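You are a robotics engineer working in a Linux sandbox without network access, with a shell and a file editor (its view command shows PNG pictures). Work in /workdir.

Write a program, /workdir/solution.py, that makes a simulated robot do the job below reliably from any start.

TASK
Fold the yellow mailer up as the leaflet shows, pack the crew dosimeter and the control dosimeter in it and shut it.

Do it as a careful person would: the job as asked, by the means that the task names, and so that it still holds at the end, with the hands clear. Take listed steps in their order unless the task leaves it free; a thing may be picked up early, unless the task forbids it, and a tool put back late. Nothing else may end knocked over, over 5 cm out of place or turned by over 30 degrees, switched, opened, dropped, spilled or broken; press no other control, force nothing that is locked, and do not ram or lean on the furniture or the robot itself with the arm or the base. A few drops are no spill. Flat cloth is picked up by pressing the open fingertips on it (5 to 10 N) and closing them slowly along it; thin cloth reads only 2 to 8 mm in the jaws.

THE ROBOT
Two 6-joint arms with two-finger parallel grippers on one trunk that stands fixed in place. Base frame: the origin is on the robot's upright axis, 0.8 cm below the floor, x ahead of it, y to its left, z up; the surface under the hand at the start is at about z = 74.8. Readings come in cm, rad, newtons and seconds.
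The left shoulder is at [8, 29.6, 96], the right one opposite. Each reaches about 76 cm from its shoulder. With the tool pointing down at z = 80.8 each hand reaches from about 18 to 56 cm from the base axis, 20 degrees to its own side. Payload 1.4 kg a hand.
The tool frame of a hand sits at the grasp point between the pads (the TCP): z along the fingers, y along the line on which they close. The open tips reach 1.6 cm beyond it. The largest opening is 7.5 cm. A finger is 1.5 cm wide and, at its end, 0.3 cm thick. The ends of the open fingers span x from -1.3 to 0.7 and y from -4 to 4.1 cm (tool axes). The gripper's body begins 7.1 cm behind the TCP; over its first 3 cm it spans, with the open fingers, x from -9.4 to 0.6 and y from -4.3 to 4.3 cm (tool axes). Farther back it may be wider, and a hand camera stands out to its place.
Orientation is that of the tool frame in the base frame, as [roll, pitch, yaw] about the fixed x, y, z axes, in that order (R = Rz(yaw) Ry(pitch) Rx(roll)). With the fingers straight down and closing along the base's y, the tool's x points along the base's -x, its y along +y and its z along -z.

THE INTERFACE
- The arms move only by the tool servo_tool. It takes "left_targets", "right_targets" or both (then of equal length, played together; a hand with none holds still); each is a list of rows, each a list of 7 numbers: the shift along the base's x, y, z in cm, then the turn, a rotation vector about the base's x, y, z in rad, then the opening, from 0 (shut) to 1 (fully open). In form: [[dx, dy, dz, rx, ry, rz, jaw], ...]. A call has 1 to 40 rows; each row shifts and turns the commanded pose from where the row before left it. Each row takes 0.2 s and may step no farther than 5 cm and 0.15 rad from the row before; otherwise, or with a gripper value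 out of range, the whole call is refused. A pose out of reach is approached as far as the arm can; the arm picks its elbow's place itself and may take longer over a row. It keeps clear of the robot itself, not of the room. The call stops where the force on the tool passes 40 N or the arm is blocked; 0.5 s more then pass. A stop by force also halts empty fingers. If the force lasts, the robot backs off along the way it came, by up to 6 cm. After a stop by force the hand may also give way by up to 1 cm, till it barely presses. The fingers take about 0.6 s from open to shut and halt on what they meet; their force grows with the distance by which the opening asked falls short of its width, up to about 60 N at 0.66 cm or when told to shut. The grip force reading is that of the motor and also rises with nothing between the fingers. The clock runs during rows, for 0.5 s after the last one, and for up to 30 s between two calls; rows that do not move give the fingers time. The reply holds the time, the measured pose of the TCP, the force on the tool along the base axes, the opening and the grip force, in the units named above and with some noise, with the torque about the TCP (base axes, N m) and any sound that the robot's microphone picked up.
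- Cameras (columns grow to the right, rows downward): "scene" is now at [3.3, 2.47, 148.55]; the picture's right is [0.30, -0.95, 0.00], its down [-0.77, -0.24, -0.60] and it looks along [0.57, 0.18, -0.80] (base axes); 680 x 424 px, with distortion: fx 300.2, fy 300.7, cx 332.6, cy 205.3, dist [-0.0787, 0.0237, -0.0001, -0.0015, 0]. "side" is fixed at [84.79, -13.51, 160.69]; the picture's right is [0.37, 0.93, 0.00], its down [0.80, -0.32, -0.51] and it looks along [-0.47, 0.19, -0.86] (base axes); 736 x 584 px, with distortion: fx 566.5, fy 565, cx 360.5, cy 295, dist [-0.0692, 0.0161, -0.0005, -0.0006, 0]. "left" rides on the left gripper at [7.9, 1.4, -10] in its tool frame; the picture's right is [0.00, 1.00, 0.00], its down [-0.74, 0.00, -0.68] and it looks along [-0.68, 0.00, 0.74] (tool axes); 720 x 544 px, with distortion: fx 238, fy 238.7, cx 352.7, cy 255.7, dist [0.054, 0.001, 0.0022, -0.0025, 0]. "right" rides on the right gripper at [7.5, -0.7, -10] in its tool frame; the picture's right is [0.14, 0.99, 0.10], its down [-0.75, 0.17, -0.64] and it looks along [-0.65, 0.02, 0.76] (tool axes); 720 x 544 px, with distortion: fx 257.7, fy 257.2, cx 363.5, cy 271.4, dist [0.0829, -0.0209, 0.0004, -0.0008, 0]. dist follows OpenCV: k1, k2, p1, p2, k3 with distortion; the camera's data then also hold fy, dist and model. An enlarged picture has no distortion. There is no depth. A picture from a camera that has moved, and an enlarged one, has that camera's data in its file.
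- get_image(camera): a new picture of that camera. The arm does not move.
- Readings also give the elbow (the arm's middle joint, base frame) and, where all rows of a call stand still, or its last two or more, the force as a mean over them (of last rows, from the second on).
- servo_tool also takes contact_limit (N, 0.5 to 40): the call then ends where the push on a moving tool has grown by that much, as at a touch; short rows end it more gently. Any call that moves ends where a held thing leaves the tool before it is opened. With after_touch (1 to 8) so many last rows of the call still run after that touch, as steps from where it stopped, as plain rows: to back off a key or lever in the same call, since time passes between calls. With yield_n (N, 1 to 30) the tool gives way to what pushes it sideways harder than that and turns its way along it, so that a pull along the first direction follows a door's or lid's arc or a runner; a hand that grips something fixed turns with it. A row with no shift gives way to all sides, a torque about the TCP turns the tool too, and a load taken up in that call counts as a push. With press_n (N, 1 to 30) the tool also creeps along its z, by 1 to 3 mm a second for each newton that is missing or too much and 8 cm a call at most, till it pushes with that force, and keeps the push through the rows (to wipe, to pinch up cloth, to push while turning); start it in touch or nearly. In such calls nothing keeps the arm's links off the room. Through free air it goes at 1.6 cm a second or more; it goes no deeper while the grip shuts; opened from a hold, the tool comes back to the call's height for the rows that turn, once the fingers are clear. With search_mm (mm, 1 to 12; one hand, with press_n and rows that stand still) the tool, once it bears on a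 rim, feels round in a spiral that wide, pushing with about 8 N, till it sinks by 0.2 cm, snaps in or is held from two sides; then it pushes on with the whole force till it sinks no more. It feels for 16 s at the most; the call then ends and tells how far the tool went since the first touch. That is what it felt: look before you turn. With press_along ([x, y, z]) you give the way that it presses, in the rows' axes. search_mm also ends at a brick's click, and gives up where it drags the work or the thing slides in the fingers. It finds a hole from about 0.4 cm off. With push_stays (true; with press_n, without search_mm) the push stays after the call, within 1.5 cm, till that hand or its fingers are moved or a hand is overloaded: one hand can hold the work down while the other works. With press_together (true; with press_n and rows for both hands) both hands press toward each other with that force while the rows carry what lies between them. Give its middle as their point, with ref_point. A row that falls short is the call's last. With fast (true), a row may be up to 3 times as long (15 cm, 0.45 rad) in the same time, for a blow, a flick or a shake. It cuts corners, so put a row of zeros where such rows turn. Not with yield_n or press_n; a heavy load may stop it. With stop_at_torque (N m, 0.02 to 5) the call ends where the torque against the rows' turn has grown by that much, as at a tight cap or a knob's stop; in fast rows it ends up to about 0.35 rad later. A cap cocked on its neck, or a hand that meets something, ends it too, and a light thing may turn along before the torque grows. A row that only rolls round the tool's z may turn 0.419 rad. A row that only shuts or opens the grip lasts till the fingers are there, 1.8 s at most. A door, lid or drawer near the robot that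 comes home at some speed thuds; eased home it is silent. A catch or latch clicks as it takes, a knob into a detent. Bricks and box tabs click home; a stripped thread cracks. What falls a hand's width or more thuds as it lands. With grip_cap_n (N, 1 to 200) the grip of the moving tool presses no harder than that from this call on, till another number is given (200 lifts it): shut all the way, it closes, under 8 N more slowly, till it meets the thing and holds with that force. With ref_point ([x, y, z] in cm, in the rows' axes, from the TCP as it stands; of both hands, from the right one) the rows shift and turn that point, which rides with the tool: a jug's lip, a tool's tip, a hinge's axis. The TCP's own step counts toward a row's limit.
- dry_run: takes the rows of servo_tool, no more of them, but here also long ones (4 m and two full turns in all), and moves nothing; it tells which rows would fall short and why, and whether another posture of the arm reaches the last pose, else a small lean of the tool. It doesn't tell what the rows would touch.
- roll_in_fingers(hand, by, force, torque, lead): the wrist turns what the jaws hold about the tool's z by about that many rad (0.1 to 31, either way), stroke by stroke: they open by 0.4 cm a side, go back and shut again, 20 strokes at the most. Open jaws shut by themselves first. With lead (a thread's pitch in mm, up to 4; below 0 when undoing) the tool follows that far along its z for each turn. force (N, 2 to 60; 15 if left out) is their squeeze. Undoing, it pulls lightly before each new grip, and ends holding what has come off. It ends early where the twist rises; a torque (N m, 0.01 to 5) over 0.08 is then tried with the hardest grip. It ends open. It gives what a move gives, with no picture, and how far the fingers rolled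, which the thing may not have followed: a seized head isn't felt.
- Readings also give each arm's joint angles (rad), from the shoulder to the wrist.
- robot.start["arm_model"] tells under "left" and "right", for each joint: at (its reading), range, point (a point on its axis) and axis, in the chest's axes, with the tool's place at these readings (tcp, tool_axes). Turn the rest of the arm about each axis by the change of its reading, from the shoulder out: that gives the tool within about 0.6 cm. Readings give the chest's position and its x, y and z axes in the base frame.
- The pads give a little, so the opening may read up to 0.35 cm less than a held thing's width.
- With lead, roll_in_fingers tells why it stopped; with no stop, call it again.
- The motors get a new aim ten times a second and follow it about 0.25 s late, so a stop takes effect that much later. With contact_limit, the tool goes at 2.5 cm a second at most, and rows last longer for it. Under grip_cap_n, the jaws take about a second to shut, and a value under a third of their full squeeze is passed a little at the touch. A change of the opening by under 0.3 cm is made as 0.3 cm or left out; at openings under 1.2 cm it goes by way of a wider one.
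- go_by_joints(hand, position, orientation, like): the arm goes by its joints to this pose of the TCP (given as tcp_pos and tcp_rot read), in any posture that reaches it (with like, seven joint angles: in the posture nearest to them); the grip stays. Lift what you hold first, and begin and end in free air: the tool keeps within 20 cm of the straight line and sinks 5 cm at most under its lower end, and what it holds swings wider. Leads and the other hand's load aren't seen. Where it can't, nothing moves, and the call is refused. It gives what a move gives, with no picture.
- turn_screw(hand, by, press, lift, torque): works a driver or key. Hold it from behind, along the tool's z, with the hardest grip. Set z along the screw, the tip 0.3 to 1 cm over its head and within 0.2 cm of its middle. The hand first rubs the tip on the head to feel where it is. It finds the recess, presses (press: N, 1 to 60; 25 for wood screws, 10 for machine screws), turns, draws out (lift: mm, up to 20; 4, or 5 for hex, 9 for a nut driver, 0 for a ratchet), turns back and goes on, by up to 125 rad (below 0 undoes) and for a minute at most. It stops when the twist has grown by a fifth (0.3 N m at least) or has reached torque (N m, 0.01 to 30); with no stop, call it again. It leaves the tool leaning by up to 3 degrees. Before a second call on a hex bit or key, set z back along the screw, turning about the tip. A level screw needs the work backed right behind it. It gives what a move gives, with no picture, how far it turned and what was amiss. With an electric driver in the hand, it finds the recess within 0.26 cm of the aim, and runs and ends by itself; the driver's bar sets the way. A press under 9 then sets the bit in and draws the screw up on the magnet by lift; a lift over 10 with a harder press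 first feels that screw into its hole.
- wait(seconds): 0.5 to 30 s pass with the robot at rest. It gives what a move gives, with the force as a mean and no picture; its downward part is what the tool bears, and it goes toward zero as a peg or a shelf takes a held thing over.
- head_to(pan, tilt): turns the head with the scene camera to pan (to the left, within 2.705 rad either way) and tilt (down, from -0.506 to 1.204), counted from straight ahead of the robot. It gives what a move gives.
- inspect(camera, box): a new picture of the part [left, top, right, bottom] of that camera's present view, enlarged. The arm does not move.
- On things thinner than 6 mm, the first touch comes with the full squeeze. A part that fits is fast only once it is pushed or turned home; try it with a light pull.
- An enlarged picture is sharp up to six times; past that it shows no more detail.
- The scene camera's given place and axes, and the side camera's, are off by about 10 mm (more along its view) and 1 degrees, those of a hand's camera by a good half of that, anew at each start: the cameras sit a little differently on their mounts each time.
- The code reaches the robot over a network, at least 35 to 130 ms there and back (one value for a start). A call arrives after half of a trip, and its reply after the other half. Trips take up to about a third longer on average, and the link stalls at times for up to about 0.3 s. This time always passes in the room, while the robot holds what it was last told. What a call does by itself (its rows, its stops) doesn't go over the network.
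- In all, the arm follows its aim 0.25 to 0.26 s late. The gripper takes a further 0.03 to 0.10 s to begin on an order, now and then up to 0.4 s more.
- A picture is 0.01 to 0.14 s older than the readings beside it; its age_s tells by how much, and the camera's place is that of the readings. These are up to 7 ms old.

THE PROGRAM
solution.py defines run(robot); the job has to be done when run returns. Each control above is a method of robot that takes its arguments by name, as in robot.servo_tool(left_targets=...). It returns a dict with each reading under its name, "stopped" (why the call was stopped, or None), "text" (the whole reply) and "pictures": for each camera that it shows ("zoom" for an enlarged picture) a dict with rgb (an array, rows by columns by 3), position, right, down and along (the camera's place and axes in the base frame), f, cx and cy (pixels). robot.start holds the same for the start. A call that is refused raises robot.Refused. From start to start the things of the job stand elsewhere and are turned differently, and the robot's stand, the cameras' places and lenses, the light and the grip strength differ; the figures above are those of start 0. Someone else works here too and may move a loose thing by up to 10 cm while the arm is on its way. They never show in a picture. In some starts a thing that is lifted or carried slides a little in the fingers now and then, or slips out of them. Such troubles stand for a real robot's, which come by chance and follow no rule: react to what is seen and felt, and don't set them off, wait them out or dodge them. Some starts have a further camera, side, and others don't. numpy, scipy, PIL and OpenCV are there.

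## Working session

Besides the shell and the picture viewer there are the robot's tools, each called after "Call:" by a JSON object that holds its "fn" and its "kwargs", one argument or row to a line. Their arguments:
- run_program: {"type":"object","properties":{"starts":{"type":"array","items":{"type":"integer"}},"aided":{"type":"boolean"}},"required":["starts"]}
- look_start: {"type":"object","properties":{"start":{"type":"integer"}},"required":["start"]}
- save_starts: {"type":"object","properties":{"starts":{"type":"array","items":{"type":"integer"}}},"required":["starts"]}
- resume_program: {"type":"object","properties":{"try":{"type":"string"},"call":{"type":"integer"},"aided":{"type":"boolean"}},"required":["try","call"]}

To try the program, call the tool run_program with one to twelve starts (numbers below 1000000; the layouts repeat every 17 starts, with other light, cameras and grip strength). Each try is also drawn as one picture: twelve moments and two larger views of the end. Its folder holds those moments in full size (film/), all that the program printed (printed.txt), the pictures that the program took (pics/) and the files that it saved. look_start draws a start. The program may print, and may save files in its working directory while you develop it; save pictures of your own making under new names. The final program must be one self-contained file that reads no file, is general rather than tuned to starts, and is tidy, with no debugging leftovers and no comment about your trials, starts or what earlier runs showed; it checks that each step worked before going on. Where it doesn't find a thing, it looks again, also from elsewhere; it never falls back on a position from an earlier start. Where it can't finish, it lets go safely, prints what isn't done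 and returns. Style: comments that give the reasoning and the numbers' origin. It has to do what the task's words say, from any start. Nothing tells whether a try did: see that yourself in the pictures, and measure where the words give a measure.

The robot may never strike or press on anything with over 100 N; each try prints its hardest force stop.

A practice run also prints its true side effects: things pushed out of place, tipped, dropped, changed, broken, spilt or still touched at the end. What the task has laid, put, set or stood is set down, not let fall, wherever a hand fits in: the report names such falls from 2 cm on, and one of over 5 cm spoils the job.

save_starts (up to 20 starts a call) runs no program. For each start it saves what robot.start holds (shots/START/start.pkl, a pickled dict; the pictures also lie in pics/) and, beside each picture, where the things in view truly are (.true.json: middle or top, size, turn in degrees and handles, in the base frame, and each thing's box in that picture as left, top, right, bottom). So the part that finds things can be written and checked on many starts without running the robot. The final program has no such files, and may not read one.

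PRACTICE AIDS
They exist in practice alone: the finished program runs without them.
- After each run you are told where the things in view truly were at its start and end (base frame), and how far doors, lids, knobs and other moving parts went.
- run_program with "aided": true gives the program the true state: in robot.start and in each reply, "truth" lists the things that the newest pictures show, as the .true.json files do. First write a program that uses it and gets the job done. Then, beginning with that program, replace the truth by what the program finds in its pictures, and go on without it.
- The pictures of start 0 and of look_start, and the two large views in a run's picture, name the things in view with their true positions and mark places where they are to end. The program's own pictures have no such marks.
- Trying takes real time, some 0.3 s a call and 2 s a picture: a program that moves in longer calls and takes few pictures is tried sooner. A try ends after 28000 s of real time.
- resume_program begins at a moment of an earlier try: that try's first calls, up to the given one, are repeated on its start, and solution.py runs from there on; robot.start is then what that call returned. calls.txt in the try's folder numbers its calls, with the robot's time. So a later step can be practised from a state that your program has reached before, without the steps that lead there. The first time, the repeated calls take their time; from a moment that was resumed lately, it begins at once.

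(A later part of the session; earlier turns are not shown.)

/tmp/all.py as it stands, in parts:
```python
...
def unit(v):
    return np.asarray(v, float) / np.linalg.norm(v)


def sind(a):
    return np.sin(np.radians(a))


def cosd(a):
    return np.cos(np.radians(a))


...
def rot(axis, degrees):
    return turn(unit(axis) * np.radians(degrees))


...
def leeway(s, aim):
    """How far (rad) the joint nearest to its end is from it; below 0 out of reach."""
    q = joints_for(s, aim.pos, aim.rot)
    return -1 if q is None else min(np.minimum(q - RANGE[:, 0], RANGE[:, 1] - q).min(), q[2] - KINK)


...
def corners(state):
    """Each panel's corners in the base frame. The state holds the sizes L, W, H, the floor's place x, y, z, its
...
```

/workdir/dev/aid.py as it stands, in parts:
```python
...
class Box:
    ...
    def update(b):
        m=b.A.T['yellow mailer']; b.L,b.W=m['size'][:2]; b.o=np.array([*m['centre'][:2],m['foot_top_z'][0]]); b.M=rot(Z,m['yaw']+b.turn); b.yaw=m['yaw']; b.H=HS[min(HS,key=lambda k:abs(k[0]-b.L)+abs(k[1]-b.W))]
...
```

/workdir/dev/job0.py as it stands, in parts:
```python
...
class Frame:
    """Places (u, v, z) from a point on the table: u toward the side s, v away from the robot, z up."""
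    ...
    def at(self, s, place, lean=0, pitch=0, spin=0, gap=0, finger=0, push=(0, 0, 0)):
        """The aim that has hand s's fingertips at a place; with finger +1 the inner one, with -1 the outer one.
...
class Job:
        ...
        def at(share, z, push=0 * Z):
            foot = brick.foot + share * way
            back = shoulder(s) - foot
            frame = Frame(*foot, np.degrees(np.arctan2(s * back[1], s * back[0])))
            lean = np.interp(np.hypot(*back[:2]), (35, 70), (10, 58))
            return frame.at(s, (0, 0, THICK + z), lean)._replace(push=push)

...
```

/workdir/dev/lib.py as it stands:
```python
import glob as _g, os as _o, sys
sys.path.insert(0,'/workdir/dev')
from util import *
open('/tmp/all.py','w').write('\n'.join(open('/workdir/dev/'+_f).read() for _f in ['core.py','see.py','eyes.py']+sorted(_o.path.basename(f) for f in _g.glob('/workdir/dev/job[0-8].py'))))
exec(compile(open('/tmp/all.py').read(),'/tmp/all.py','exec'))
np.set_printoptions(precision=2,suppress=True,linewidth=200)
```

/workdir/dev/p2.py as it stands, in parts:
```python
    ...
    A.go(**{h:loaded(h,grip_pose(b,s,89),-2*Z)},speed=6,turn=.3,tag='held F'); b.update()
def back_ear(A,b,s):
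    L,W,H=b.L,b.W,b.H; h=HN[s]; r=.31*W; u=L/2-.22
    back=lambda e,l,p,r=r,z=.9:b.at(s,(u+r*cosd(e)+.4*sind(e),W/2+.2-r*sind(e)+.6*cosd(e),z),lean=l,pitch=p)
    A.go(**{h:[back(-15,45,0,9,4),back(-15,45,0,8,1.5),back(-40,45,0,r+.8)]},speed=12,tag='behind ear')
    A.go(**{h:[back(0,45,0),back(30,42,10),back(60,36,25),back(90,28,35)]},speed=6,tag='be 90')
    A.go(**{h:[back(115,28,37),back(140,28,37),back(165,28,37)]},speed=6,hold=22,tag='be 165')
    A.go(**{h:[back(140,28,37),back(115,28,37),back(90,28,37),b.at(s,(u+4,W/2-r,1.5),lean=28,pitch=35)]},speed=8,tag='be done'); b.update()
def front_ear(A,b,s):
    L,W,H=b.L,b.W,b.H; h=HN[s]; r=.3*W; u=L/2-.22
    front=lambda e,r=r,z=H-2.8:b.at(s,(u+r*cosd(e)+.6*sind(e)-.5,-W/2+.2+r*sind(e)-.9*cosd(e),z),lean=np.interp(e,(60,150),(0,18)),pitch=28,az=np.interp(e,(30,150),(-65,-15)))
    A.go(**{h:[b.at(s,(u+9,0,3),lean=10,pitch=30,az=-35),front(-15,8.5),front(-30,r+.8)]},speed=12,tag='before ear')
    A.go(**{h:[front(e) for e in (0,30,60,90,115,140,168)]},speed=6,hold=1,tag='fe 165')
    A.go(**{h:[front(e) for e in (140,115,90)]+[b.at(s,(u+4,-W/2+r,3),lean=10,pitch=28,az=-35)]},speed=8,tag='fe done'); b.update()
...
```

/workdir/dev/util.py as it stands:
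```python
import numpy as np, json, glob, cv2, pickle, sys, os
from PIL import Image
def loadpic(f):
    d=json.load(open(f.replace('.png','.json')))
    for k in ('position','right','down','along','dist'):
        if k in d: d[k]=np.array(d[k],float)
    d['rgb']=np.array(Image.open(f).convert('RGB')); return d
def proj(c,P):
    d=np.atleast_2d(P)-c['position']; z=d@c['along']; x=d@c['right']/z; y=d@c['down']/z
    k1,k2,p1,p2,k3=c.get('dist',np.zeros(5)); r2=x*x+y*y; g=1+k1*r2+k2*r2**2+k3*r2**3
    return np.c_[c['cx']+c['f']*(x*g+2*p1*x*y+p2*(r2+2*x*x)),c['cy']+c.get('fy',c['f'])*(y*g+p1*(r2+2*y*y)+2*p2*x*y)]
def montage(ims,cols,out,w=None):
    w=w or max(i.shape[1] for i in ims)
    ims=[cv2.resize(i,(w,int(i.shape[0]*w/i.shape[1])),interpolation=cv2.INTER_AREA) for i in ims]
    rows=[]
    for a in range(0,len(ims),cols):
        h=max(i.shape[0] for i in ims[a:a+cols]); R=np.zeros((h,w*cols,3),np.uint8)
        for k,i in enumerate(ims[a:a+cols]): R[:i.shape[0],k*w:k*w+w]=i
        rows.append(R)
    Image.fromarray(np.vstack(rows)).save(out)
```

Call:
{"fn": "run_program", "kwargs": {
  "starts": [17,18,19,25],
  "aided": true
}}

```text
start 17: the program ran to its end; ended at 266 s after 139 calls; force stops 1, the hardest at 40 N; side effects: cm box front is still touched; cm box right inner is still touched; picture: runs/053_start17/film.png
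truly, at the start (base frame, cm): yellow mailer middle [38.9, 10.6, 74.9], turned -24.0 degrees; crew dosimeter middle [29.8, 34.0, 75.7], turned -125.0 degrees; yellow mailer inside top [39.1, 11.0, 75.0], turned -24.0 degrees; control dosimeter middle [36.5, -17.2, 75.7], turned 42.0 degrees; yellow mailer front wall middle [35.5, 3.0, 74.9], turned to 0.0 degrees (shut 90.0, open 0.0); yellow mailer left front ear middle [24.8, 7.9, 74.9], turned to -0.0 degrees (shut 90.0, open 0.0); yellow mailer left back ear middle [31.5, 22.9, 74.9], turned to 0.0 degrees (shut 90.0, open 0.0); yellow mailer left lid wing middle [36.2, 30.3, 74.9], turned to 0.0 degrees (shut 90.0, open 0.0); yellow mailer left outer wall middle [28.0, 15.5, 74.9], turned to -0.0 degrees (shut 90.0, open 0.0); yellow mailer left wall top middle [25.5, 16.6, 74.9], turned to 0.0 degrees (shut 90.0, open 0.0); yellow mailer right front ear middle [46.3, -1.7, 74.9], turned to -0.0 degrees (shut 90.0, open 0.0); yellow mailer left inner wall middle [23.1, 17.7, 74.9], turned to 0.0 degrees (shut 90.0, open 0.0); yellow mailer back wall middle [42.3, 18.3, 74.9], turned to -0.0 degrees (shut 90.0, open 0.0); yellow mailer lid middle [45.7, 25.8, 74.9], turned to -0.0 degrees (shut 90.0, open 0.0); yellow mailer right outer wall middle [49.8, 5.8, 74.9], turned to 0.0 degrees (shut 90.0, open 0.0); yellow mailer tuck flap middle [48.9, 33.1, 74.9], turned to -0.0 degrees (shut 90.0, open 0.0)
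truly, at the end (base frame, cm): yellow mailer middle [39.6, 1.3, 74.9], turned -89.0 degrees; crew dosimeter middle [30.4, 47.6, 75.7], turned -111.0 degrees; yellow mailer inside top [40.0, 1.3, 75.0], turned -89.0 degrees; control dosimeter middle [52.5, -26.1, 75.7], turned 24.0 degrees; yellow mailer right inner wall middle [40.0, -15.7, 76.8], turned to 6.1 degrees (shut 90.0, open 0.0); yellow mailer left front ear middle [33.5, 12.9, 77.2], turned to 0.0 degrees (shut 90.0, open 0.0); yellow mailer right wall top middle [40.0, -13.2, 75.8], turned to 6.7 degrees (shut 90.0, open 0.0); yellow mailer front wall middle [33.7, 1.2, 77.3], turned to 89.9 degrees (shut 90.0, open 0.0); yellow mailer right outer wall middle [39.9, -10.6, 75.3], turned to 9.8 degrees (shut 90.0, open 0.0); yellow mailer left outer wall middle [39.3, 13.2, 74.9], turned to 0.4 degrees (shut 90.0, open 0.0); yellow mailer left wall top middle [39.3, 15.9, 74.9], turned to -0.3 degrees (shut 90.0, open 0.0); yellow mailer right front ear middle [36.5, -7.8, 77.2], turned to 93.8 degrees (shut 90.0, open 0.0); yellow mailer right back ear middle [43.9, -7.9, 77.8], turned to 87.7 degrees (shut 90.0, open 0.0); yellow mailer left inner wall middle [39.2, 18.6, 74.9], turned to -0.4 degrees (shut 90.0, open 0.0); yellow mailer left back ear middle [45.9, 13.2, 77.1], turned to -0.8 degrees (shut 90.0, open 0.0); yellow mailer back wall middle [46.2, 1.5, 77.3], turned to 74.2 degrees (shut 90.0, open 0.0)
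truly, parts that move: yellow mailer front wall turns from 90 (shut) to 0 (open) degrees: 0 at the start, 0 to 119.9 on the way, 89.9 at the end; yellow mailer left front ear turns from 90 (shut) to 0 (open) degrees: -0 at the start, -0 to -0 on the way, 0 at the end; yellow mailer left back ear turns from 90 (shut) to 0 (open) degrees: 0 at the start, -0.8 to 0 on the way, -0.8 at the end; yellow mailer left lid wing turns from 90 (shut) to 0 (open) degrees: 0 at the start, 0 to 0.1 on the way, 0 at the end; yellow mailer left outer wall turns from 90 (shut) to 0 (open) degrees: -0 at the start, -0 to 0.4 on the way, 0.4 at the end; yellow mailer left wall top turns from 90 (shut) to 0 (open) degrees: 0 at the start, -1.1 to 0 on the way, -0.3 at the end; yellow mailer right front ear turns from 90 (shut) to 0 (open) degrees: -0 at the start, -0 to 166 on the way, 93.8 at the end; yellow mailer left inner wall turns from 90 (shut) to 0 (open) degrees: 0 at the start, -0.4 to 0 on the way, -0.4 at the end
FAILED raise_side(1) a move fell short (stopped in row 4 (left hand): the force on the tool passed its limit at 40 N (the readings are from after the stop); the commanded pose is now the measured one) [39.6 1.3 74.9] -89/0 F=90 B=74 rfe=94 rbe=88 rO=10 rT=7 rI=6

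start 18: the program ran to its end; ended at 220 s after 123 calls; force stops 0; side effects: cm box front is still touched; picture: runs/053_start18/film.png
truly, at the start (base frame, cm): yellow mailer middle [34.0, 6.8, 74.6], turned 158.0 degrees; crew dosimeter middle [48.6, 28.5, 75.5], turned -20.0 degrees; yellow mailer inside top [33.8, 6.4, 74.7], turned 158.0 degrees; control dosimeter middle [38.6, -32.6, 75.5], turned -73.0 degrees; yellow mailer lid middle [27.6, -9.3, 74.6], turned to -0.0 degrees (shut 90.0, open 0.0); yellow mailer left lid wing middle [36.0, -12.9, 74.6], turned to 0.0 degrees (shut 90.0, open 0.0); yellow mailer front wall middle [37.1, 14.8, 74.6], turned to 0.0 degrees (shut 90.0, open 0.0); yellow mailer right front ear middle [27.6, 18.5, 74.6], turned to -0.0 degrees (shut 90.0, open 0.0); yellow mailer tuck flap middle [24.5, -17.0, 74.6], turned to -0.0 degrees (shut 90.0, open 0.0); yellow mailer back wall middle [30.7, -1.3, 74.6], turned to -0.0 degrees (shut 90.0, open 0.0); yellow mailer left back ear middle [40.3, -5.0, 74.6], turned to 0.0 degrees (shut 90.0, open 0.0); yellow mailer right lid wing middle [19.0, -6.2, 74.6], turned to 0.0 degrees (shut 90.0, open 0.0); yellow mailer right outer wall middle [24.1, 10.7, 74.6], turned to -0.0 degrees (shut 90.0, open 0.0); yellow mailer left front ear middle [46.6, 10.9, 74.6], turned to -0.0 degrees (shut 90.0, open 0.0); yellow mailer right wall top middle [21.3, 11.8, 74.6], turned to -0.0 degrees (shut 90.0, open 0.0); yellow mailer right back ear middle [21.3, 2.6, 74.6], turned to 0.0 degrees (shut 90.0, open 0.0)
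truly, at the end (base frame, cm): yellow mailer middle [41.1, -0.8, 74.8], turned -90.0 degrees; crew dosimeter middle [51.0, 28.6, 75.5], turned -20.0 degrees; yellow mailer inside top [41.5, -0.8, 74.9], turned -90.0 degrees; control dosimeter middle [45.5, -43.1, 75.5], turned -86.0 degrees; yellow mailer left front ear middle [34.9, 9.6, 77.3], turned to 0.0 degrees (shut 90.0, open 0.0); yellow mailer front wall middle [34.8, -0.7, 77.5], turned to 83.5 degrees (shut 90.0, open 0.0); yellow mailer left outer wall middle [41.2, 9.9, 74.7], turned to 0.5 degrees (shut 90.0, open 0.0); yellow mailer right inner wall middle [41.0, -17.3, 74.9], turned to -0.1 degrees (shut 90.0, open 0.0); yellow mailer left wall top middle [41.2, 12.9, 74.7], turned to 0.0 degrees (shut 90.0, open 0.0); yellow mailer right wall top middle [41.0, -14.4, 74.9], turned to 0.1 degrees (shut 90.0, open 0.0); yellow mailer left inner wall middle [41.2, 15.8, 74.7], turned to 0.0 degrees (shut 90.0, open 0.0); yellow mailer back wall middle [47.2, -0.8, 77.5], turned to 86.1 degrees (shut 90.0, open 0.0); yellow mailer left back ear middle [47.7, 9.4, 77.2], turned to -8.8 degrees (shut 90.0, open 0.0); yellow mailer right back ear middle [47.5, -11.0, 77.4], turned to -8.9 degrees (shut 90.0, open 0.0); yellow mailer right lid wing middle [47.2, -9.8, 86.4], turned to 0.0 degrees (shut 90.0, open 0.0); yellow mailer left lid wing middle [47.4, 8.4, 86.2], turned to 0.0 degrees (shut 90.0, open 0.0)
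truly, parts that move: yellow mailer lid turns from 90 (shut) to 0 (open) degrees: -0 at the start, -1.7 to 25.5 on the way, 5.6 at the end; yellow mailer left lid wing turns from 90 (shut) to 0 (open) degrees: 0 at the start, 0 to 0 on the way, 0 at the end; yellow mailer front wall turns from 90 (shut) to 0 (open) degrees: 0 at the start, 0 to 121.1 on the way, 83.5 at the end; yellow mailer right front ear turns from 90 (shut) to 0 (open) degrees: -0 at the start, -0 to 0.1 on the way, 0.1 at the end; yellow mailer tuck flap turns from 90 (shut) to 0 (open) degrees: -0 at the start, -17.5 to 17.4 on the way, 3.9 at the end; yellow mailer back wall turns from 90 (shut) to 0 (open) degrees: -0 at the start, -0 to 149.8 on the way, 86.1 at the end; yellow mailer left back ear turns from 90 (shut) to 0 (open) degrees: 0 at the start, -21.8 to 0 on the way, -8.8 at the end; yellow mailer right lid wing turns from 90 (shut) to 0 (open) degrees: 0 at the start, 0 to 0 on the way, 0 at the end
FAILED fold_ears(1) a move fell short (stopped in row 11 (right hand): the arm was blocked; the commanded pose is now the measured one) [41.1 -0.8 74.8] -90/1 F=84 B=86 lbe=-9 rbe=-9

start 19: the program ran to its end; ended at 291 s after 157 calls; force stops 0; side effects: cm box front is still touched; picture: runs/053_start19/film.png
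truly, at the start (base frame, cm): yellow mailer middle [41.5, 1.8, 74.5], turned -86.0 degrees; crew dosimeter middle [55.3, 28.2, 75.4], turned -135.0 degrees; yellow mailer inside top [42.0, 1.9, 74.6], turned -86.0 degrees; control dosimeter middle [35.5, -31.3, 75.4], turned 84.0 degrees; yellow mailer left front ear middle [32.0, 12.0, 74.5], turned to -0.0 degrees (shut 90.0, open 0.0); yellow mailer right front ear middle [33.3, -9.5, 74.5], turned to -0.0 degrees (shut 90.0, open 0.0); yellow mailer left outer wall middle [40.9, 12.6, 74.5], turned to 0.0 degrees (shut 90.0, open 0.0); yellow mailer left wall top middle [40.7, 15.5, 74.5], turned to 0.0 degrees (shut 90.0, open 0.0); yellow mailer right outer wall middle [42.2, -9.0, 74.5], turned to 0.0 degrees (shut 90.0, open 0.0); yellow mailer right wall top middle [42.4, -11.8, 74.5], turned to 0.0 degrees (shut 90.0, open 0.0); yellow mailer left inner wall middle [40.5, 18.2, 74.5], turned to 0.0 degrees (shut 90.0, open 0.0); yellow mailer front wall middle [32.5, 1.3, 74.5], turned to 0.0 degrees (shut 90.0, open 0.0); yellow mailer right inner wall middle [42.6, -14.6, 74.5], turned to 0.0 degrees (shut 90.0, open 0.0); yellow mailer left back ear middle [49.7, 13.2, 74.5], turned to 0.0 degrees (shut 90.0, open 0.0); yellow mailer right back ear middle [51.1, -8.4, 74.5], turned to 0.0 degrees (shut 90.0, open 0.0); yellow mailer back wall middle [50.6, 2.4, 74.5], turned to -0.0 degrees (shut 90.0, open 0.0)
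truly, at the end (base frame, cm): yellow mailer middle [40.4, 0.0, 74.5], turned -90.0 degrees; crew dosimeter middle [55.3, 28.2, 75.4], turned -135.0 degrees; yellow mailer inside top [40.8, 0.0, 74.6], turned -90.0 degrees; control dosimeter middle [35.4, -40.3, 75.4], turned 67.0 degrees; yellow mailer left front ear middle [33.8, 10.8, 77.0], turned to 0.0 degrees (shut 90.0, open 0.0); yellow mailer front wall middle [33.9, 0.0, 77.1], turned to 88.9 degrees (shut 90.0, open 0.0); yellow mailer left outer wall middle [40.4, 10.8, 74.6], turned to 0.7 degrees (shut 90.0, open 0.0); yellow mailer left wall top middle [40.3, 13.6, 74.6], turned to 0.0 degrees (shut 90.0, open 0.0); yellow mailer left inner wall middle [40.3, 16.4, 74.6], turned to -0.0 degrees (shut 90.0, open 0.0); yellow mailer right front ear middle [36.7, -8.0, 77.0], turned to 89.4 degrees (shut 90.0, open 0.0); yellow mailer left back ear middle [47.4, 10.8, 76.9], turned to -1.1 degrees (shut 90.0, open 0.0); yellow mailer back wall middle [47.4, 0.0, 77.1], turned to 77.2 degrees (shut 90.0, open 0.0); yellow mailer left lid wing middle [49.5, 9.3, 86.1], turned to 0.1 degrees (shut 90.0, open 0.0); yellow mailer lid middle [49.4, 0.0, 85.8], turned to -0.2 degrees (shut 90.0, open 0.0); yellow mailer right outer wall middle [40.4, -10.8, 74.6], turned to 0.3 degrees (shut 90.0, open 0.0); yellow mailer right wall top middle [40.4, -13.7, 74.7], turned to 19.2 degrees (shut 90.0, open 0.0)
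truly, parts that move: yellow mailer left front ear turns from 90 (shut) to 0 (open) degrees: -0 at the start, -0 to -0 on the way, 0 at the end; yellow mailer right front ear turns from 90 (shut) to 0 (open) degrees: -0 at the start, -0 to 159.7 on the way, 89.4 at the end; yellow mailer left outer wall turns from 90 (shut) to 0 (open) degrees: 0 at the start, -2 to 1 on the way, 0.7 at the end; yellow mailer left wall top turns from 90 (shut) to 0 (open) degrees: 0 at the start, 0 to 0 on the way, 0 at the end; yellow mailer right outer wall turns from 90 (shut) to 0 (open) degrees: 0 at the start, -2.9 to 1.8 on the way, 0.3 at the end; yellow mailer right wall top turns from 90 (shut) to 0 (open) degrees: 0 at the start, 0 to 23 on the way, 19.2 at the end; yellow mailer left inner wall turns from 90 (shut) to 0 (open) degrees: 0 at the start, 0 to 0 on the way, -0 at the end; yellow mailer front wall turns from 90 (shut) to 0 (open) degrees: 0 at the start, 0 to 120.6 on the way, 88.9 at the end
FAILED roll_side(1) the mailer does not look as it should [40.4 0.0 74.5] -90/0 F=89 B=77 rfe=89 rT=19

start 25: the program ran to its end; ended at 268 s after 147 calls; force stops 0; side effects: cm box front is still touched; picture: runs/053_start25/film.png
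truly, at the start (base frame, cm): yellow mailer middle [42.3, 14.4, 74.8], turned -100.0 degrees; crew dosimeter middle [57.0, 46.3, 75.5], turned 93.0 degrees; yellow mailer inside top [42.7, 14.3, 74.9], turned -100.0 degrees; control dosimeter middle [71.0, -13.6, 75.5], turned -82.0 degrees; yellow mailer left front ear middle [35.5, 26.8, 74.8], turned to -0.0 degrees (shut 90.0, open 0.0); yellow mailer left inner wall middle [45.3, 31.7, 74.8], turned to 0.0 degrees (shut 90.0, open 0.0); yellow mailer left wall top middle [44.8, 28.7, 74.8], turned to 0.0 degrees (shut 90.0, open 0.0); yellow mailer left outer wall middle [44.3, 25.6, 74.8], turned to 0.0 degrees (shut 90.0, open 0.0); yellow mailer front wall middle [33.5, 15.9, 74.8], turned to 0.0 degrees (shut 90.0, open 0.0); yellow mailer right inner wall middle [39.2, -2.9, 74.8], turned to 0.0 degrees (shut 90.0, open 0.0)
truly, at the end (base frame, cm): yellow mailer middle [42.4, -0.1, 74.9], turned -91.0 degrees; crew dosimeter middle [57.0, 46.3, 75.5], turned 93.0 degrees; yellow mailer inside top [42.8, -0.1, 75.0], turned -91.0 degrees; control dosimeter middle [71.0, -13.6, 75.5], turned -82.0 degrees; yellow mailer left front ear middle [36.3, 11.0, 77.4], turned to -0.0 degrees (shut 90.0, open 0.0); yellow mailer front wall middle [36.2, 0.0, 77.7], turned to 88.5 degrees (shut 90.0, open 0.0); yellow mailer right front ear middle [38.8, -8.8, 77.7], turned to 81.8 degrees (shut 90.0, open 0.0); yellow mailer left outer wall middle [42.5, 11.3, 74.8], turned to 0.8 degrees (shut 90.0, open 0.0); yellow mailer right outer wall middle [42.3, -11.5, 74.9], turned to -0.7 degrees (shut 90.0, open 0.0); yellow mailer right wall top middle [42.3, -14.6, 75.0], turned to 12.5 degrees (shut 90.0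, open 0.0); yellow mailer left wall top middle [42.5, 14.4, 74.8], turned to 0.3 degrees (shut 90.0, open 0.0); yellow mailer right back ear middle [49.4, -11.1, 77.5], turned to 6.3 degrees (shut 90.0, open 0.0); yellow mailer right inner wall middle [42.2, -17.6, 75.6], turned to -1.1 degrees (shut 90.0, open 0.0); yellow mailer right lid wing middle [53.6, -10.0, 85.7], turned to -1.4 degrees (shut 90.0, open 0.0); yellow mailer left inner wall middle [42.6, 17.4, 74.8], turned to 0.0 degrees (shut 90.0, open 0.0); yellow mailer left back ear middle [49.9, 10.9, 77.1], turned to -1.4 degrees (shut 90.0, open 0.0)
truly, parts that move: yellow mailer left front ear turns from 90 (shut) to 0 (open) degrees: -0 at the start, -0 to -0 on the way, -0 at the end; yellow mailer left inner wall turns from 90 (shut) to 0 (open) degrees: 0 at the start, 0 to 0 on the way, 0 at the end; yellow mailer left wall top turns from 90 (shut) to 0 (open) degrees: 0 at the start, 0 to 0.3 on the way, 0.3 at the end; yellow mailer left outer wall turns from 90 (shut) to 0 (open) degrees: 0 at the start, -2.1 to 1.4 on the way, 0.8 at the end; yellow mailer front wall turns from 90 (shut) to 0 (open) degrees: 0 at the start, 0 to 106.7 on the way, 88.5 at the end; yellow mailer right inner wall turns from 90 (shut) to 0 (open) degrees: 0 at the start, -1.1 to 14 on the way, -1.1 at the end; yellow mailer left back ear turns from 90 (shut) to 0 (open) degrees: 0 at the start, -10.9 to 0.1 on the way, -1.4 at the end; yellow mailer right outer wall turns from 90 (shut) to 0 (open) degrees: 0 at the start, -5.7 to 3.8 on the way, -0.7 at the end
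FAILED raise_side(1) the mailer does not look as it should [42.4 -0.1 74.9] -91/1 F=88 rfe=82 rbe=6 rT=12
```

```bash
cd /workdir; cat > dev/l.sh <<'E'
#!/bin/bash
# l.sh run_glob from to [exclude] [width]
for d in /workdir/runs/$1*; do echo "# $(basename $d)"; sed -n "/== $2/,/== ${3:-zzz}/p" $d/log.txt | grep -Ev "cpu|^==|${4:-zzzz}" | sed -E 's/-0([] ])/0\1/g; s/([[ -])0\./\1./g; s/  +/ /g' | cut -c1-${5:-200}; done
E
chmod +x dev/l.sh; dev/l.sh 053_start19 slide zzz "press:|start_lid:(8|11)|slide:(17|21)"
```

```text
# 053_start19
 LOOK slide:5 [366 366] [40.3 2.0 74.6] -86/0 TRUE [41.5 1.8 74.5] -86/0 
78 slide:18 l e[.2 -.2 .3] F[0 0 2] r e[-.1 .2 .3] F[0 0 1] :: [41.5 1.8 74.5] -86/0 
82 slide:20 l e[.8 -.0 .1] F[2 1 3] r e[-.6 .2 -.1] F[-1 0 4] :: [35.9 -.1 74.5] -65/0 
85 slide:22 l e[-.1 .3 -.3] F[0 0 0] r e[-.0 .1 .1] F[-1 1 0] :: [35.9 -.1 74.5] -65/0 
 LOOK slide:23 [367 368] [34.5 .1 74.6] -65/0 TRUE [35.9 -.1 74.5] -65/0 
88 slide:18 l e[-.1 -.0 -.0] F[0 0 1] r e[-.1 .5 .3] F[0 -1 1] :: [35.9 -.1 74.5] -65/0 
92 slide:20 l e[.2 -.1 -.0] F[3 -1 5] r e[.2 .1 -.1] F[-1 -1 3] :: [33.4 -2.1 74.5] -40/0 
95 slide:22 l e[.1 .2 -.2] F[1 0 0] r e[-.2 .0 .1] F[-1 0 0] :: [33.4 -2.1 74.5] -40/0 
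 LOOK slide:23 [330 376] [32.2 -1.9 74.6] -40/0 TRUE [33.4 -2.1 74.5] -40/0 
98 slide:18 l e[-.1 .1 .0] F[1 0 0] r e[-.1 .0 .4] F[0 0 0] :: [33.4 -2.1 74.5] -40/0 
102 slide:20 l e[.1 .0 -.1] F[2 0 4] r e[.1 .1 -.1] F[-4 -4 3] :: [35.7 -3.0 74.5] -9/0 
105 slide:22 l e[.1 .1 -.0] F[-1 -1 0] r e[-.2 .1 -.0] F[1 0 0] :: [35.7 -3.0 74.5] -9/0 
 LOOK slide:23 [335 370] [34.5 -2.9 74.6] -9/0 TRUE [35.7 -3.0 74.5] -9/0 
108 slide:18 l e[-.3 -.1 .3] F[0 0 1] r e[.1 .1 .1] F[0 0 1] :: [35.7 -3.0 74.5] -9/0 
110 slide:20 l e[-.2 .1 -.1] F[2 -1 4] r e[-.4 -.2 -.1] F[-2 0 2] :: [35.9 -3.5 74.5] -5/0 
114 slide:22 l e[-.2 -.1 .1] F[0 -1 0] r e[.2 .2 -.1] F[0 0 0] :: [35.8 -3.5 74.5] -5/0 
 LOOK slide:23 [338 373] [34.6 -3.4 74.6] -4/0 TRUE [35.8 -3.5 74.5] -5/0 
127 start_lid:9 l e[.2 .6 -.1] F[-1 7 1] :: [35.8 -3.5 74.5] -5/0 
132 start_lid:12 l e[-.3 -.3 -.2] F[-1 -1 0] :: [35.8 -3.5 74.5] -5/0 lid=4
 LOOK start_lid:13 [235 271] [34.5 -3.4 74.6] -4/0 lid=5 tuck=-3 TRUE [35.8 -3.5 74.5] -5/0 lid=4
134 raise_back:6 r e[-.3 -.1 -.4] F[0 1 -1] :: [35.8 -3.5 74.5] -5/0 lid=4
141 raise_back:8 l e[.1 .3 .2] F[1 1 0] g2.94 :: [35.8 -3.5 74.5] -5/0 lid=4
143 raise_back:9 l e[.0 .0 -.0] F[1 1 0] g2.94 :: [35.8 -3.5 74.5] -5/0 lid=4
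145 raise_back:10 l e[.1 .1 -.2] F[0 1 -1] g1.98 :: [35.8 -3.5 74.5] -5/0 B=10 lid=19
147 pinch:1 l e[-.0 -.1 -.0] F[0 -1 0] g0.12 :: [35.8 -3.5 74.5] -5/0 B=11 lid=20
153 raise_back:12 l e[.2 .5 .2] F[1 2 -1] g0.12 :: [35.8 -3.5 74.5] -4/0 B=86 lid=12 tuck=-18
155 raise_back:14 l e[-.0 .1 .1] F[2 -1 -1] g0.12 :: [35.8 -3.5 74.5] -4/0 B=51 lid=13
159 raise_back:15 r e[.0 .2 -.4] F[0 0 0] :: [35.8 -3.5 74.5] -4/0 B=51 lid=13
162 raise_back:16 l e[-.2 -.2 .4] F[0 0 0] g0.12 :: [35.7 -3.0 77.8] -5/30 B=34 lid=10 tuck=16
 LOOK raise_back:17 [297 349] [34.2 -3.8 74.6] -4/31 B=41 lid=2 tuck=25 TRUE [35.7 -3.0 77.8] -5/30 B=34 lid=10 tuck=16
166 fold_walls:12 r e[.0 .2 .2] F[2 -1 -1] g4.99 :: [35.7 -3.0 77.8] -5/31 B=34 lid=10 tuck=17
170 pinch:1 r e[-.0 .1 -.0] F[0 0 0] g0.15 :: [35.7 -3.0 77.9] -5/31 B=35 lid=10 tuck=17
172 fold_walls:15 l e[-.0 .1 .1] F[0 0 -2] g2.01 :: [35.7 -3.0 77.9] -5/31 B=36 lid=8 tuck=4
175 fold_walls:17 r e[.1 .4 .1] F[-4 -3 2] g0.15 :: [35.8 -3.6 74.5] -5/0 F=121 B=35 lid=7 tuck=4
177 fold_walls:18 r e[-.0 .3 .0] F[3 2 1] g0.15 :: [35.5 -3.7 74.5] -5/0 F=99 B=35 lid=7 tuck=4
181 fold_walls:19 l e[-.1 -.1 .2] F[1 1 0] :: [35.5 -3.8 74.5] -5/0 F=99 B=73 lid=9 tuck=4
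184 fold_walls:21 l e[-.2 .3 .1] F[-1 2 1] r e[-.1 .0 -.0] F[0 -2 4] g0.15 :: [35.5 -4.0 75.3] -4/7 F=48 B=126 lid=8 tuck=4
186 fold_walls:22 l e[-.1 1.2 .4] F[-2 5 6] :: [35.5 -4.0 74.5] -4/0 F=41 B=145 lid=7 tuck=4 lbe=-5 rbe=-5
204 fold_walls:24 l e[-.1 -.2 -.2] F[0 0 0] :: [35.5 -4.0 74.5] -4/0 F=41 B=87 lid=8 lO=-2
206 fold_walls:26 r e[.0 .3 .1] F[-1 0 2] g0.15 :: [35.6 -3.7 74.6] -5/0 F=89 B=87 lid=8 lO=-2
 LOOK fold_walls:27 [597 647] [34.5 -3.0 74.6] -4/0 F=85 B=94 TRUE [35.6 -3.7 74.6] -5/0 F=89 B=87 lid=8 lO=-2
210 turn_round:14 r e[.1 .2 -.1] F[0 0 0] g0.15 :: [39.8 -.3 74.7] -73/1 F=89 B=86 lid=8
215 turn_round:16 r e[.0 .1 -.1] F[1 1 0] :: [41.1 .3 74.5] -71/0 
 LOOK turn_round:17 [337 339] [40.0 .5 74.6] -71/0 F=59 B=86 lid=8 tuck=4 TRUE [41.1 .3 74.5] -71/0 
221 take_front:4 l e[-.0 -.2 .4] F[-1 0 1] g4.99 :: [41.1 .3 74.5] -71/0 F=60 B=85 lid=8
223 pinch:1 l e[.1 -.4 .5] F[0 0 1] g0.19 :: [40.6 -.4 74.6] -72/0 F=86 B=83 lid=8
226 take_front:7 l e[.1 -.7 .6] F[1 1 4] g0.15 :: [40.4 -1.0 74.5] -91/0 F=88 B=83 lid=8
 LOOK take_front:8 [236 242] [39.2 -.8 74.6] -90/0 F=88 B=83 lid=8 tuck=3 TRUE [40.4 -1.0 74.5] -91/0 F=88 B=83 lid=8
231 fold_ears:15 r e[-.1 .1 -.4] F[2 -1 -2] :: [40.4 -1.0 74.5] -91/0 F=88 B=83
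234 fold_ears:16 r e[1.3 -.7 1.5] F[0 -5 4] :: [40.5 -.7 74.6] -90/1 F=88 B=119 lid=2 rbe=7 rO=-3 rT=2
249 fold_ears:18 r e[.7 .4 .7] F[-1 1 2] :: [39.9 -1.2 74.6] -93/0 F=88 lid=-2 rbe=3
254 fold_ears:19 r e[.0 .2 .3] F[0 -1 0] :: [40.0 -1.1 74.6] -92/0 F=88 B=85
260 fold_ears:20 r e[.2 .1 -.1] F[1 -1 0] :: [40.2 -1.0 74.5] -91/0 F=88 B=85 rfe=160
265 fold_ears:21 r e[-.0 .4 .0] F[0 1 0] :: [40.2 -1.0 74.5] -91/0 F=88 B=85 rfe=90
 LOOK fold_ears:23 [212 247] [39.0 -.8 74.6] -91/0 F=88 B=85 tuck=3 rfe=88 rbe=88 TRUE [40.2 -1.0 74.5] -91/0 F=88 B=85 rfe=90
269 raise_side:5 l e[-.7 .3 -.7] F[-1 0 0] g0.15 r e[.2 -.0 .1] F[1 -1 1] :: [39.8 .0 76.2] -91/12 F=79 B=80 rfe=90 rO=2
270 raise_side:6 r e[.1 -.4 -.2] F[1 -1 -1] :: [40.0 .4 76.3] -91/11 F=80 B=79 rfe=90 rO=2 rT=3 rI=2
272 raise_side:7 l e[.1 .1 .6] F[-1 3 4] g0.15 r e[.4 -.4 -.3] F[2 -2 0] :: [40.4 -.1 74.6] -91/0 F=88 B=78 rfe=90 rO=2 rT=23 rI=14
274 raise_side:8 r e[-.3 .1 -.3] F[0 0 0] :: [40.4 -.1 74.6] -91/0 F=88 rfe=90 rT=19
 LOOK raise_side:9 [150 226] [39.3 .1 74.6] -90/0 F=88 B=79 tuck=3 rfe=88 rbe=88 rO=86 rT=8 TRUE [40.4 -.1 74.6] -91/0 F=88 rfe=90 rT=19
278 roll_side:10 r e[-.7 -.2 -.6] F[-1 -1 1] g5.77 :: [40.4 -.1 74.6] -91/0 F=88 B=77 rfe=90 rT=19
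279 roll_side:11 r e[-.0 .3 .0] F[0 0 0] g2.91 :: [40.4 -.1 74.6] -90/0 F=88 B=77 rfe=90 rT=19
280 roll_side:12 r e[-.1 .2 -.0] F[0 2 -1] g1.92 :: [40.4 -.1 74.6] -90/0 F=88 B=77 rfe=90 rT=19
282 roll_side:15 r e[-.0 .2 .1] F[-1 0 1] g0.19 :: [40.4 -.1 74.6] -90/0 F=88 B=77 rfe=91 rT=19
285 roll_side:16 r e[-.3 .1 -.4] F[1 0 6] g0.19 :: [40.3 .0 74.5] -90/0 F=90 B=77 rfe=89 rT=19
290 roll_side:18 r e[-.2 .4 .0] F[0 0 -1] :: [40.4 .0 74.5] -90/0 F=89 B=77 rfe=89 rT=19
 LOOK roll_side:19 [155 300] [39.3 .1 74.6] -90/0 F=88 B=79 tuck=3 rfe=88 rbe=88 rO=86 rT=8 TRUE [40.4 .0 74.5] -90/0 F=89 B=77 rfe=89 rT=19
FAILED the mailer does not look as it should
```

```bash
cd /workdir/dev
mv col.py old/col.py; cat > col.py <<'E'
from lib import *
import itertools
def line(a,b,d=.5):
    a,b=np.array(a,float),np.array(b,float); n=int(np.linalg.norm(b-a)/d)+2; return a+np.linspace(0,1,n)[:,None]*(b-a)
def boxpts(lo,hi,d=1.):
    g=[np.linspace(l,h,int((h-l)/d)+2) for l,h in zip(lo,hi)]; P=np.array(list(itertools.product(*g)))
    return P[((P==lo)|(P==hi)).sum(1)>=2]
from functools import cache
@cache
def handpts(gap):
    prof=[(.6,-6.3),(.6,1.6),(-.5,1.6),(-5.5,-3.6),(-9.4,-5.3),(-9.6,-6.3)]
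    e=np.vstack([line(a,b) for a,b in zip(prof,prof[1:])]); th=np.interp(e[:,1],(-6.3,-4.9,-1,1.6),(2.6,2.4,.7,.25))*np.interp(e[:,0],(-9.6,-5,-1),(.7,.8,1))
    f=np.vstack([np.c_[e[:,0],s*(gap/2+k*th),e[:,1]] for s in(1,-1) for k in(0,1)])
    return dict(tip=f[f[:,2]>0],finger=f[f[:,2]<=0],body=boxpts([-9.8,-4.5,-8.7],[.6,4.5,-6.8]),cam=np.r_[boxpts([6.6,-2.4,-13],[9.8,2.4,-9.6]),line((-2,0,-11.5),(7,0,-11.5),1)])
def pdist(P,c):
    if len(c)==10 and np.linalg.norm(c[0]-c[-1])<1: c=c[3:7]
    n=unit(np.cross(c-c.mean(0),np.roll(c,-1,0)-c.mean(0)).sum(0))
    a=c; b=np.roll(c,-1,0); d=b-a; t=np.clip(((P[:,None]-a)*d).sum(2)/(d*d).sum(1),0,1); e=np.linalg.norm(P[:,None]-a-t[...,None]*d,axis=2).min(1)
    return np.where((np.cross(d,P[:,None]-a)@n>=0).all(1),abs((P-c[0])@n),e)
def clear(s,aim,C,z,skip=()):
    out={}
    for k,P in handpts(aim.gap).items():
        P=aim.pos+P@aim.rot.T
        if k!='tip': out[k,'table']=P[:,2].min()-z; out[k,'beam']=P[:,0].min()-17
        for n,c in C.items():
            if (k,n) not in skip: out[k,n]=pdist(P,c).min()
    out['ik',0]=10*leeway(s,aim)
    return out
def far(aim): return max((aim.pos+P@aim.rot.T)[:,0].max() for P in handpts(aim.gap).values())
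def worst(out,n=3): return ' '.join(f"{k[0]}/{k[1] if isinstance(k[1],(str,int)) else k[1][0]}={v:.1f}" for k,v in sorted(out.items(),key=lambda x:x[1])[:n])
DIMS=[(15.6,12.7,5.7),(17.4,10.6,4.7),(18.4,11.2,5.8)]
def best(fn,grid,top=3):
    res=[]
    for v in itertools.product(*grid.values()):
        kw=dict(zip(grid,v)); o={}
        for D in DIMS:
            for k,x in fn(*D,**kw).items(): o[k]=min(o.get(k,99),x)
        sv=sorted(o.values()); res.append((sv[0]+.1*sv[1]+.05*sv[2],kw,o))
    res.sort(key=lambda r:-r[0])
    for r in res[:top]: print('   ',*r[1].values(),' ',worst(r[2],4))
def state(L,W,H,only=None,**kw):
    st=dict(L=L,W=W,H=H,x=38,y=0,z=74,yaw=-90); st.update({(k.replace('_',' '),1) if k in('front_ear','back_ear','wing','outer','top','inner') else k:v for k,v in kw.items()})
    return {n:c for n,c in corners(st).items() if (n if isinstance(n,str) else n[0]) in only and (isinstance(n,str) or n[1]==1)}
F=Frame(38,0,74)
E
python3 - <<'E'
from col import *
for e in (0,30,60,90,120,145,165):
    def fn(L,W,H,lean,pitch,spin):
        r=.46*W-1.6; C=state(L,W,H,('back','back ear','wing','front','front ear','lid'),front=89,back=88,lid=6,back_ear=e)
        a=F.at(1,(L/2-.22+r*cosd(e)+.4*sind(e),W/2-r*sind(e)+.6*cosd(e),1.0),lean,pitch,spin)
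        return clear(1,a,C,74,[('tip',('back ear',1)),('tip','back')]+([('finger',('back ear',1))] if e<140 else []))
    print(e); best(fn,dict(lean=(30,38,45,52),pitch=(10,18,25,32,39),spin=(0,15,30,45)),3)
E
```

```text
0
    45 10 0   finger/table=1.9 body/wing=2.1 body/table=3.6 finger/wing=3.6
    45 18 15   finger/table=1.8 body/wing=2.3 body/table=3.3 finger/wing=3.6
    45 25 15   finger/table=1.8 body/wing=2.6 body/table=2.9 cam/front ear=2.9
30
    30 32 30   finger/table=2.0 body/wing=2.2 cam/front ear=2.4 cam/front=3.5
    38 25 15   finger/table=1.9 body/wing=2.1 cam/front ear=3.5 body/table=3.8
    45 18 15   finger/table=1.8 body/wing=2.8 body/table=3.3 finger/wing=4.3
60
    30 32 30   finger/table=2.0 body/wing=2.4 cam/front ear=2.8 body/front ear=3.3
    38 32 30   finger/table=1.8 cam/front ear=2.9 body/table=3.2 finger/front ear=3.4
    38 25 30   finger/table=1.8 body/wing=2.6 cam/front ear=3.6 body/table=3.7
90
    38 25 30   body/wing=1.8 finger/table=1.8 body/front ear=2.6 finger/front ear=3.0
    45 25 15   body/wing=1.7 finger/table=1.8 body/table=2.9 finger/back=3.0
    38 32 30   body/front ear=1.7 finger/table=1.8 finger/front ear=2.1 body/wing=2.7
120
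    45 25 30   body/wing=1.5 finger/table=1.5 body/front ear=1.7 body/table=2.0
    52 32 15   finger/table=1.5 body/table=1.5 body/front ear=1.9 body/wing=2.0
    52 25 15   body/wing=1.3 finger/table=1.6 body/table=1.9 finger/back=2.1
145
    45 32 30   body/front ear=0.8 body/wing=1.0 finger/back ear=1.2 finger/back=1.5
    52 39 15   body/front ear=0.7 body/table=1.0 finger/table=1.3 finger/back ear=1.3
    52 32 15   body/wing=0.7 finger/back ear=1.0 finger/back=1.4 finger/table=1.5
165
    45 39 30   body/front ear=0.6 body/wing=0.7 finger/back ear=0.7 finger/back=0.9
    52 39 30   body/table=0.5 body/front ear=0.6 finger/back ear=0.8 cam/front=0.8
    52 32 30   finger/back ear=0.4 body/table=0.5 finger/back=0.5 cam/front=0.7
```

```bash
cd /workdir/dev; python3 - <<'E'
from col import *
print('pack')
for D in DIMS:
  DIMS0=DIMS[:]; 
  def fn(L,W,H,lean,pitch,v):
    C=state(L,W,H,('back','wing','front','lid','tuck','inner'),front=89,back=88,lid=7,tuck=3,outer=90,top=90,inner=90); o={}
    for z in (.8,3,H+1.8):
        for k,x in clear(1,F.at(1,(2.9,v,z),lean,pitch,0,gap=5.5),C,74).items(): o[k]=min(o.get(k,99),x)
    return o
  import col; col.DIMS=[D]; print(D); best(fn,dict(lean=(-5,-10),pitch=(22,27,32,37),v=(-2.5,-2,-1.5,-1,-.5)),3)
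col.DIMS=DIMS0
print('wing')
for e in (0,60,110,145,168):
    def fn(L,W,H,lean,pitch):
        r=H-2.2; C=state(L,W,H,('wing','front','lid','tuck','top','outer'),front=89,back=90,lid=0,outer=90,top=90,inner=90,wing=e)
        a=F.at(1,(L/2-.82+r*cosd(e)+.6*sind(e),W/2-r*sind(e)+.4*cosd(e),H+.6*W),lean,pitch,-90)
        return clear(1,a,C,74,[('tip',('wing',1)),('tip','lid')]+([('finger',('wing',1))] if e<140 else []))
    print(e); best(fn,dict(lean=(30,45,60),pitch=(-10,0,15,25,35)),2)
E
```

```text
pack
(15.6, 12.7, 5.7)
    -10 22 -2   finger/inner=0.8 body/tuck=1.3 finger/tuck=1.3 finger/lid=1.3
    -10 22 -2.5   finger/inner=0.8 finger/front=0.9 tip/inner=1.4 body/front=1.8
    -10 22 -1.5   finger/inner=0.8 body/tuck=0.8 finger/lid=0.8 finger/tuck=0.8
(17.4, 10.6, 4.7)
    -5 32 -1   finger/front=0.8 finger/tuck=0.9 body/tuck=1.1 finger/inner=1.2
    -5 37 -0.5   finger/front=0.7 finger/inner=1.1 finger/tuck=1.3 body/tuck=1.7
    -10 32 -1   finger/front=0.5 finger/tuck=0.8 body/tuck=1.1 finger/lid=1.3
(18.4, 11.2, 5.8)
    -5 32 -0.5   finger/tuck=0.7 finger/front=0.9 body/tuck=1.0 finger/lid=1.2
    -5 27 -1.5   finger/front=0.7 finger/tuck=0.9 body/tuck=1.0 finger/lid=1.4
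    -10 32 -0.5   finger/front=0.6 finger/tuck=0.7 body/tuck=0.9 body/front=1.0
wing
0
    60 -10   finger/lid=3.0 finger/tuck=3.7 tip/tuck=3.7 ik/0=4.1
    60 0   finger/lid=2.9 finger/tuck=3.6 tip/tuck=3.7 ik/0=5.0
60
    60 35   finger/lid=3.3 ik/0=3.8 finger/tuck=3.9 tip/tuck=3.9
    60 25   finger/lid=3.2 finger/tuck=3.7 tip/tuck=3.7 ik/0=5.2
110
    30 35   finger/lid=3.1 finger/tuck=3.4 tip/tuck=3.5 body/tuck=4.8
    60 35   finger/lid=3.1 finger/tuck=3.4 tip/tuck=3.4 ik/0=4.0
145
    60 35   finger/wing=1.2 finger/lid=2.3 finger/tuck=2.6 tip/tuck=2.8
    60 25   finger/wing=0.9 finger/lid=2.0 finger/tuck=2.3 tip/tuck=2.6
168
    60 35   finger/wing=1.1 finger/lid=1.5 finger/tuck=1.9 tip/tuck=2.2
    45 35   finger/wing=0.9 finger/lid=1.5 finger/tuck=1.8 tip/tuck=2.2
```

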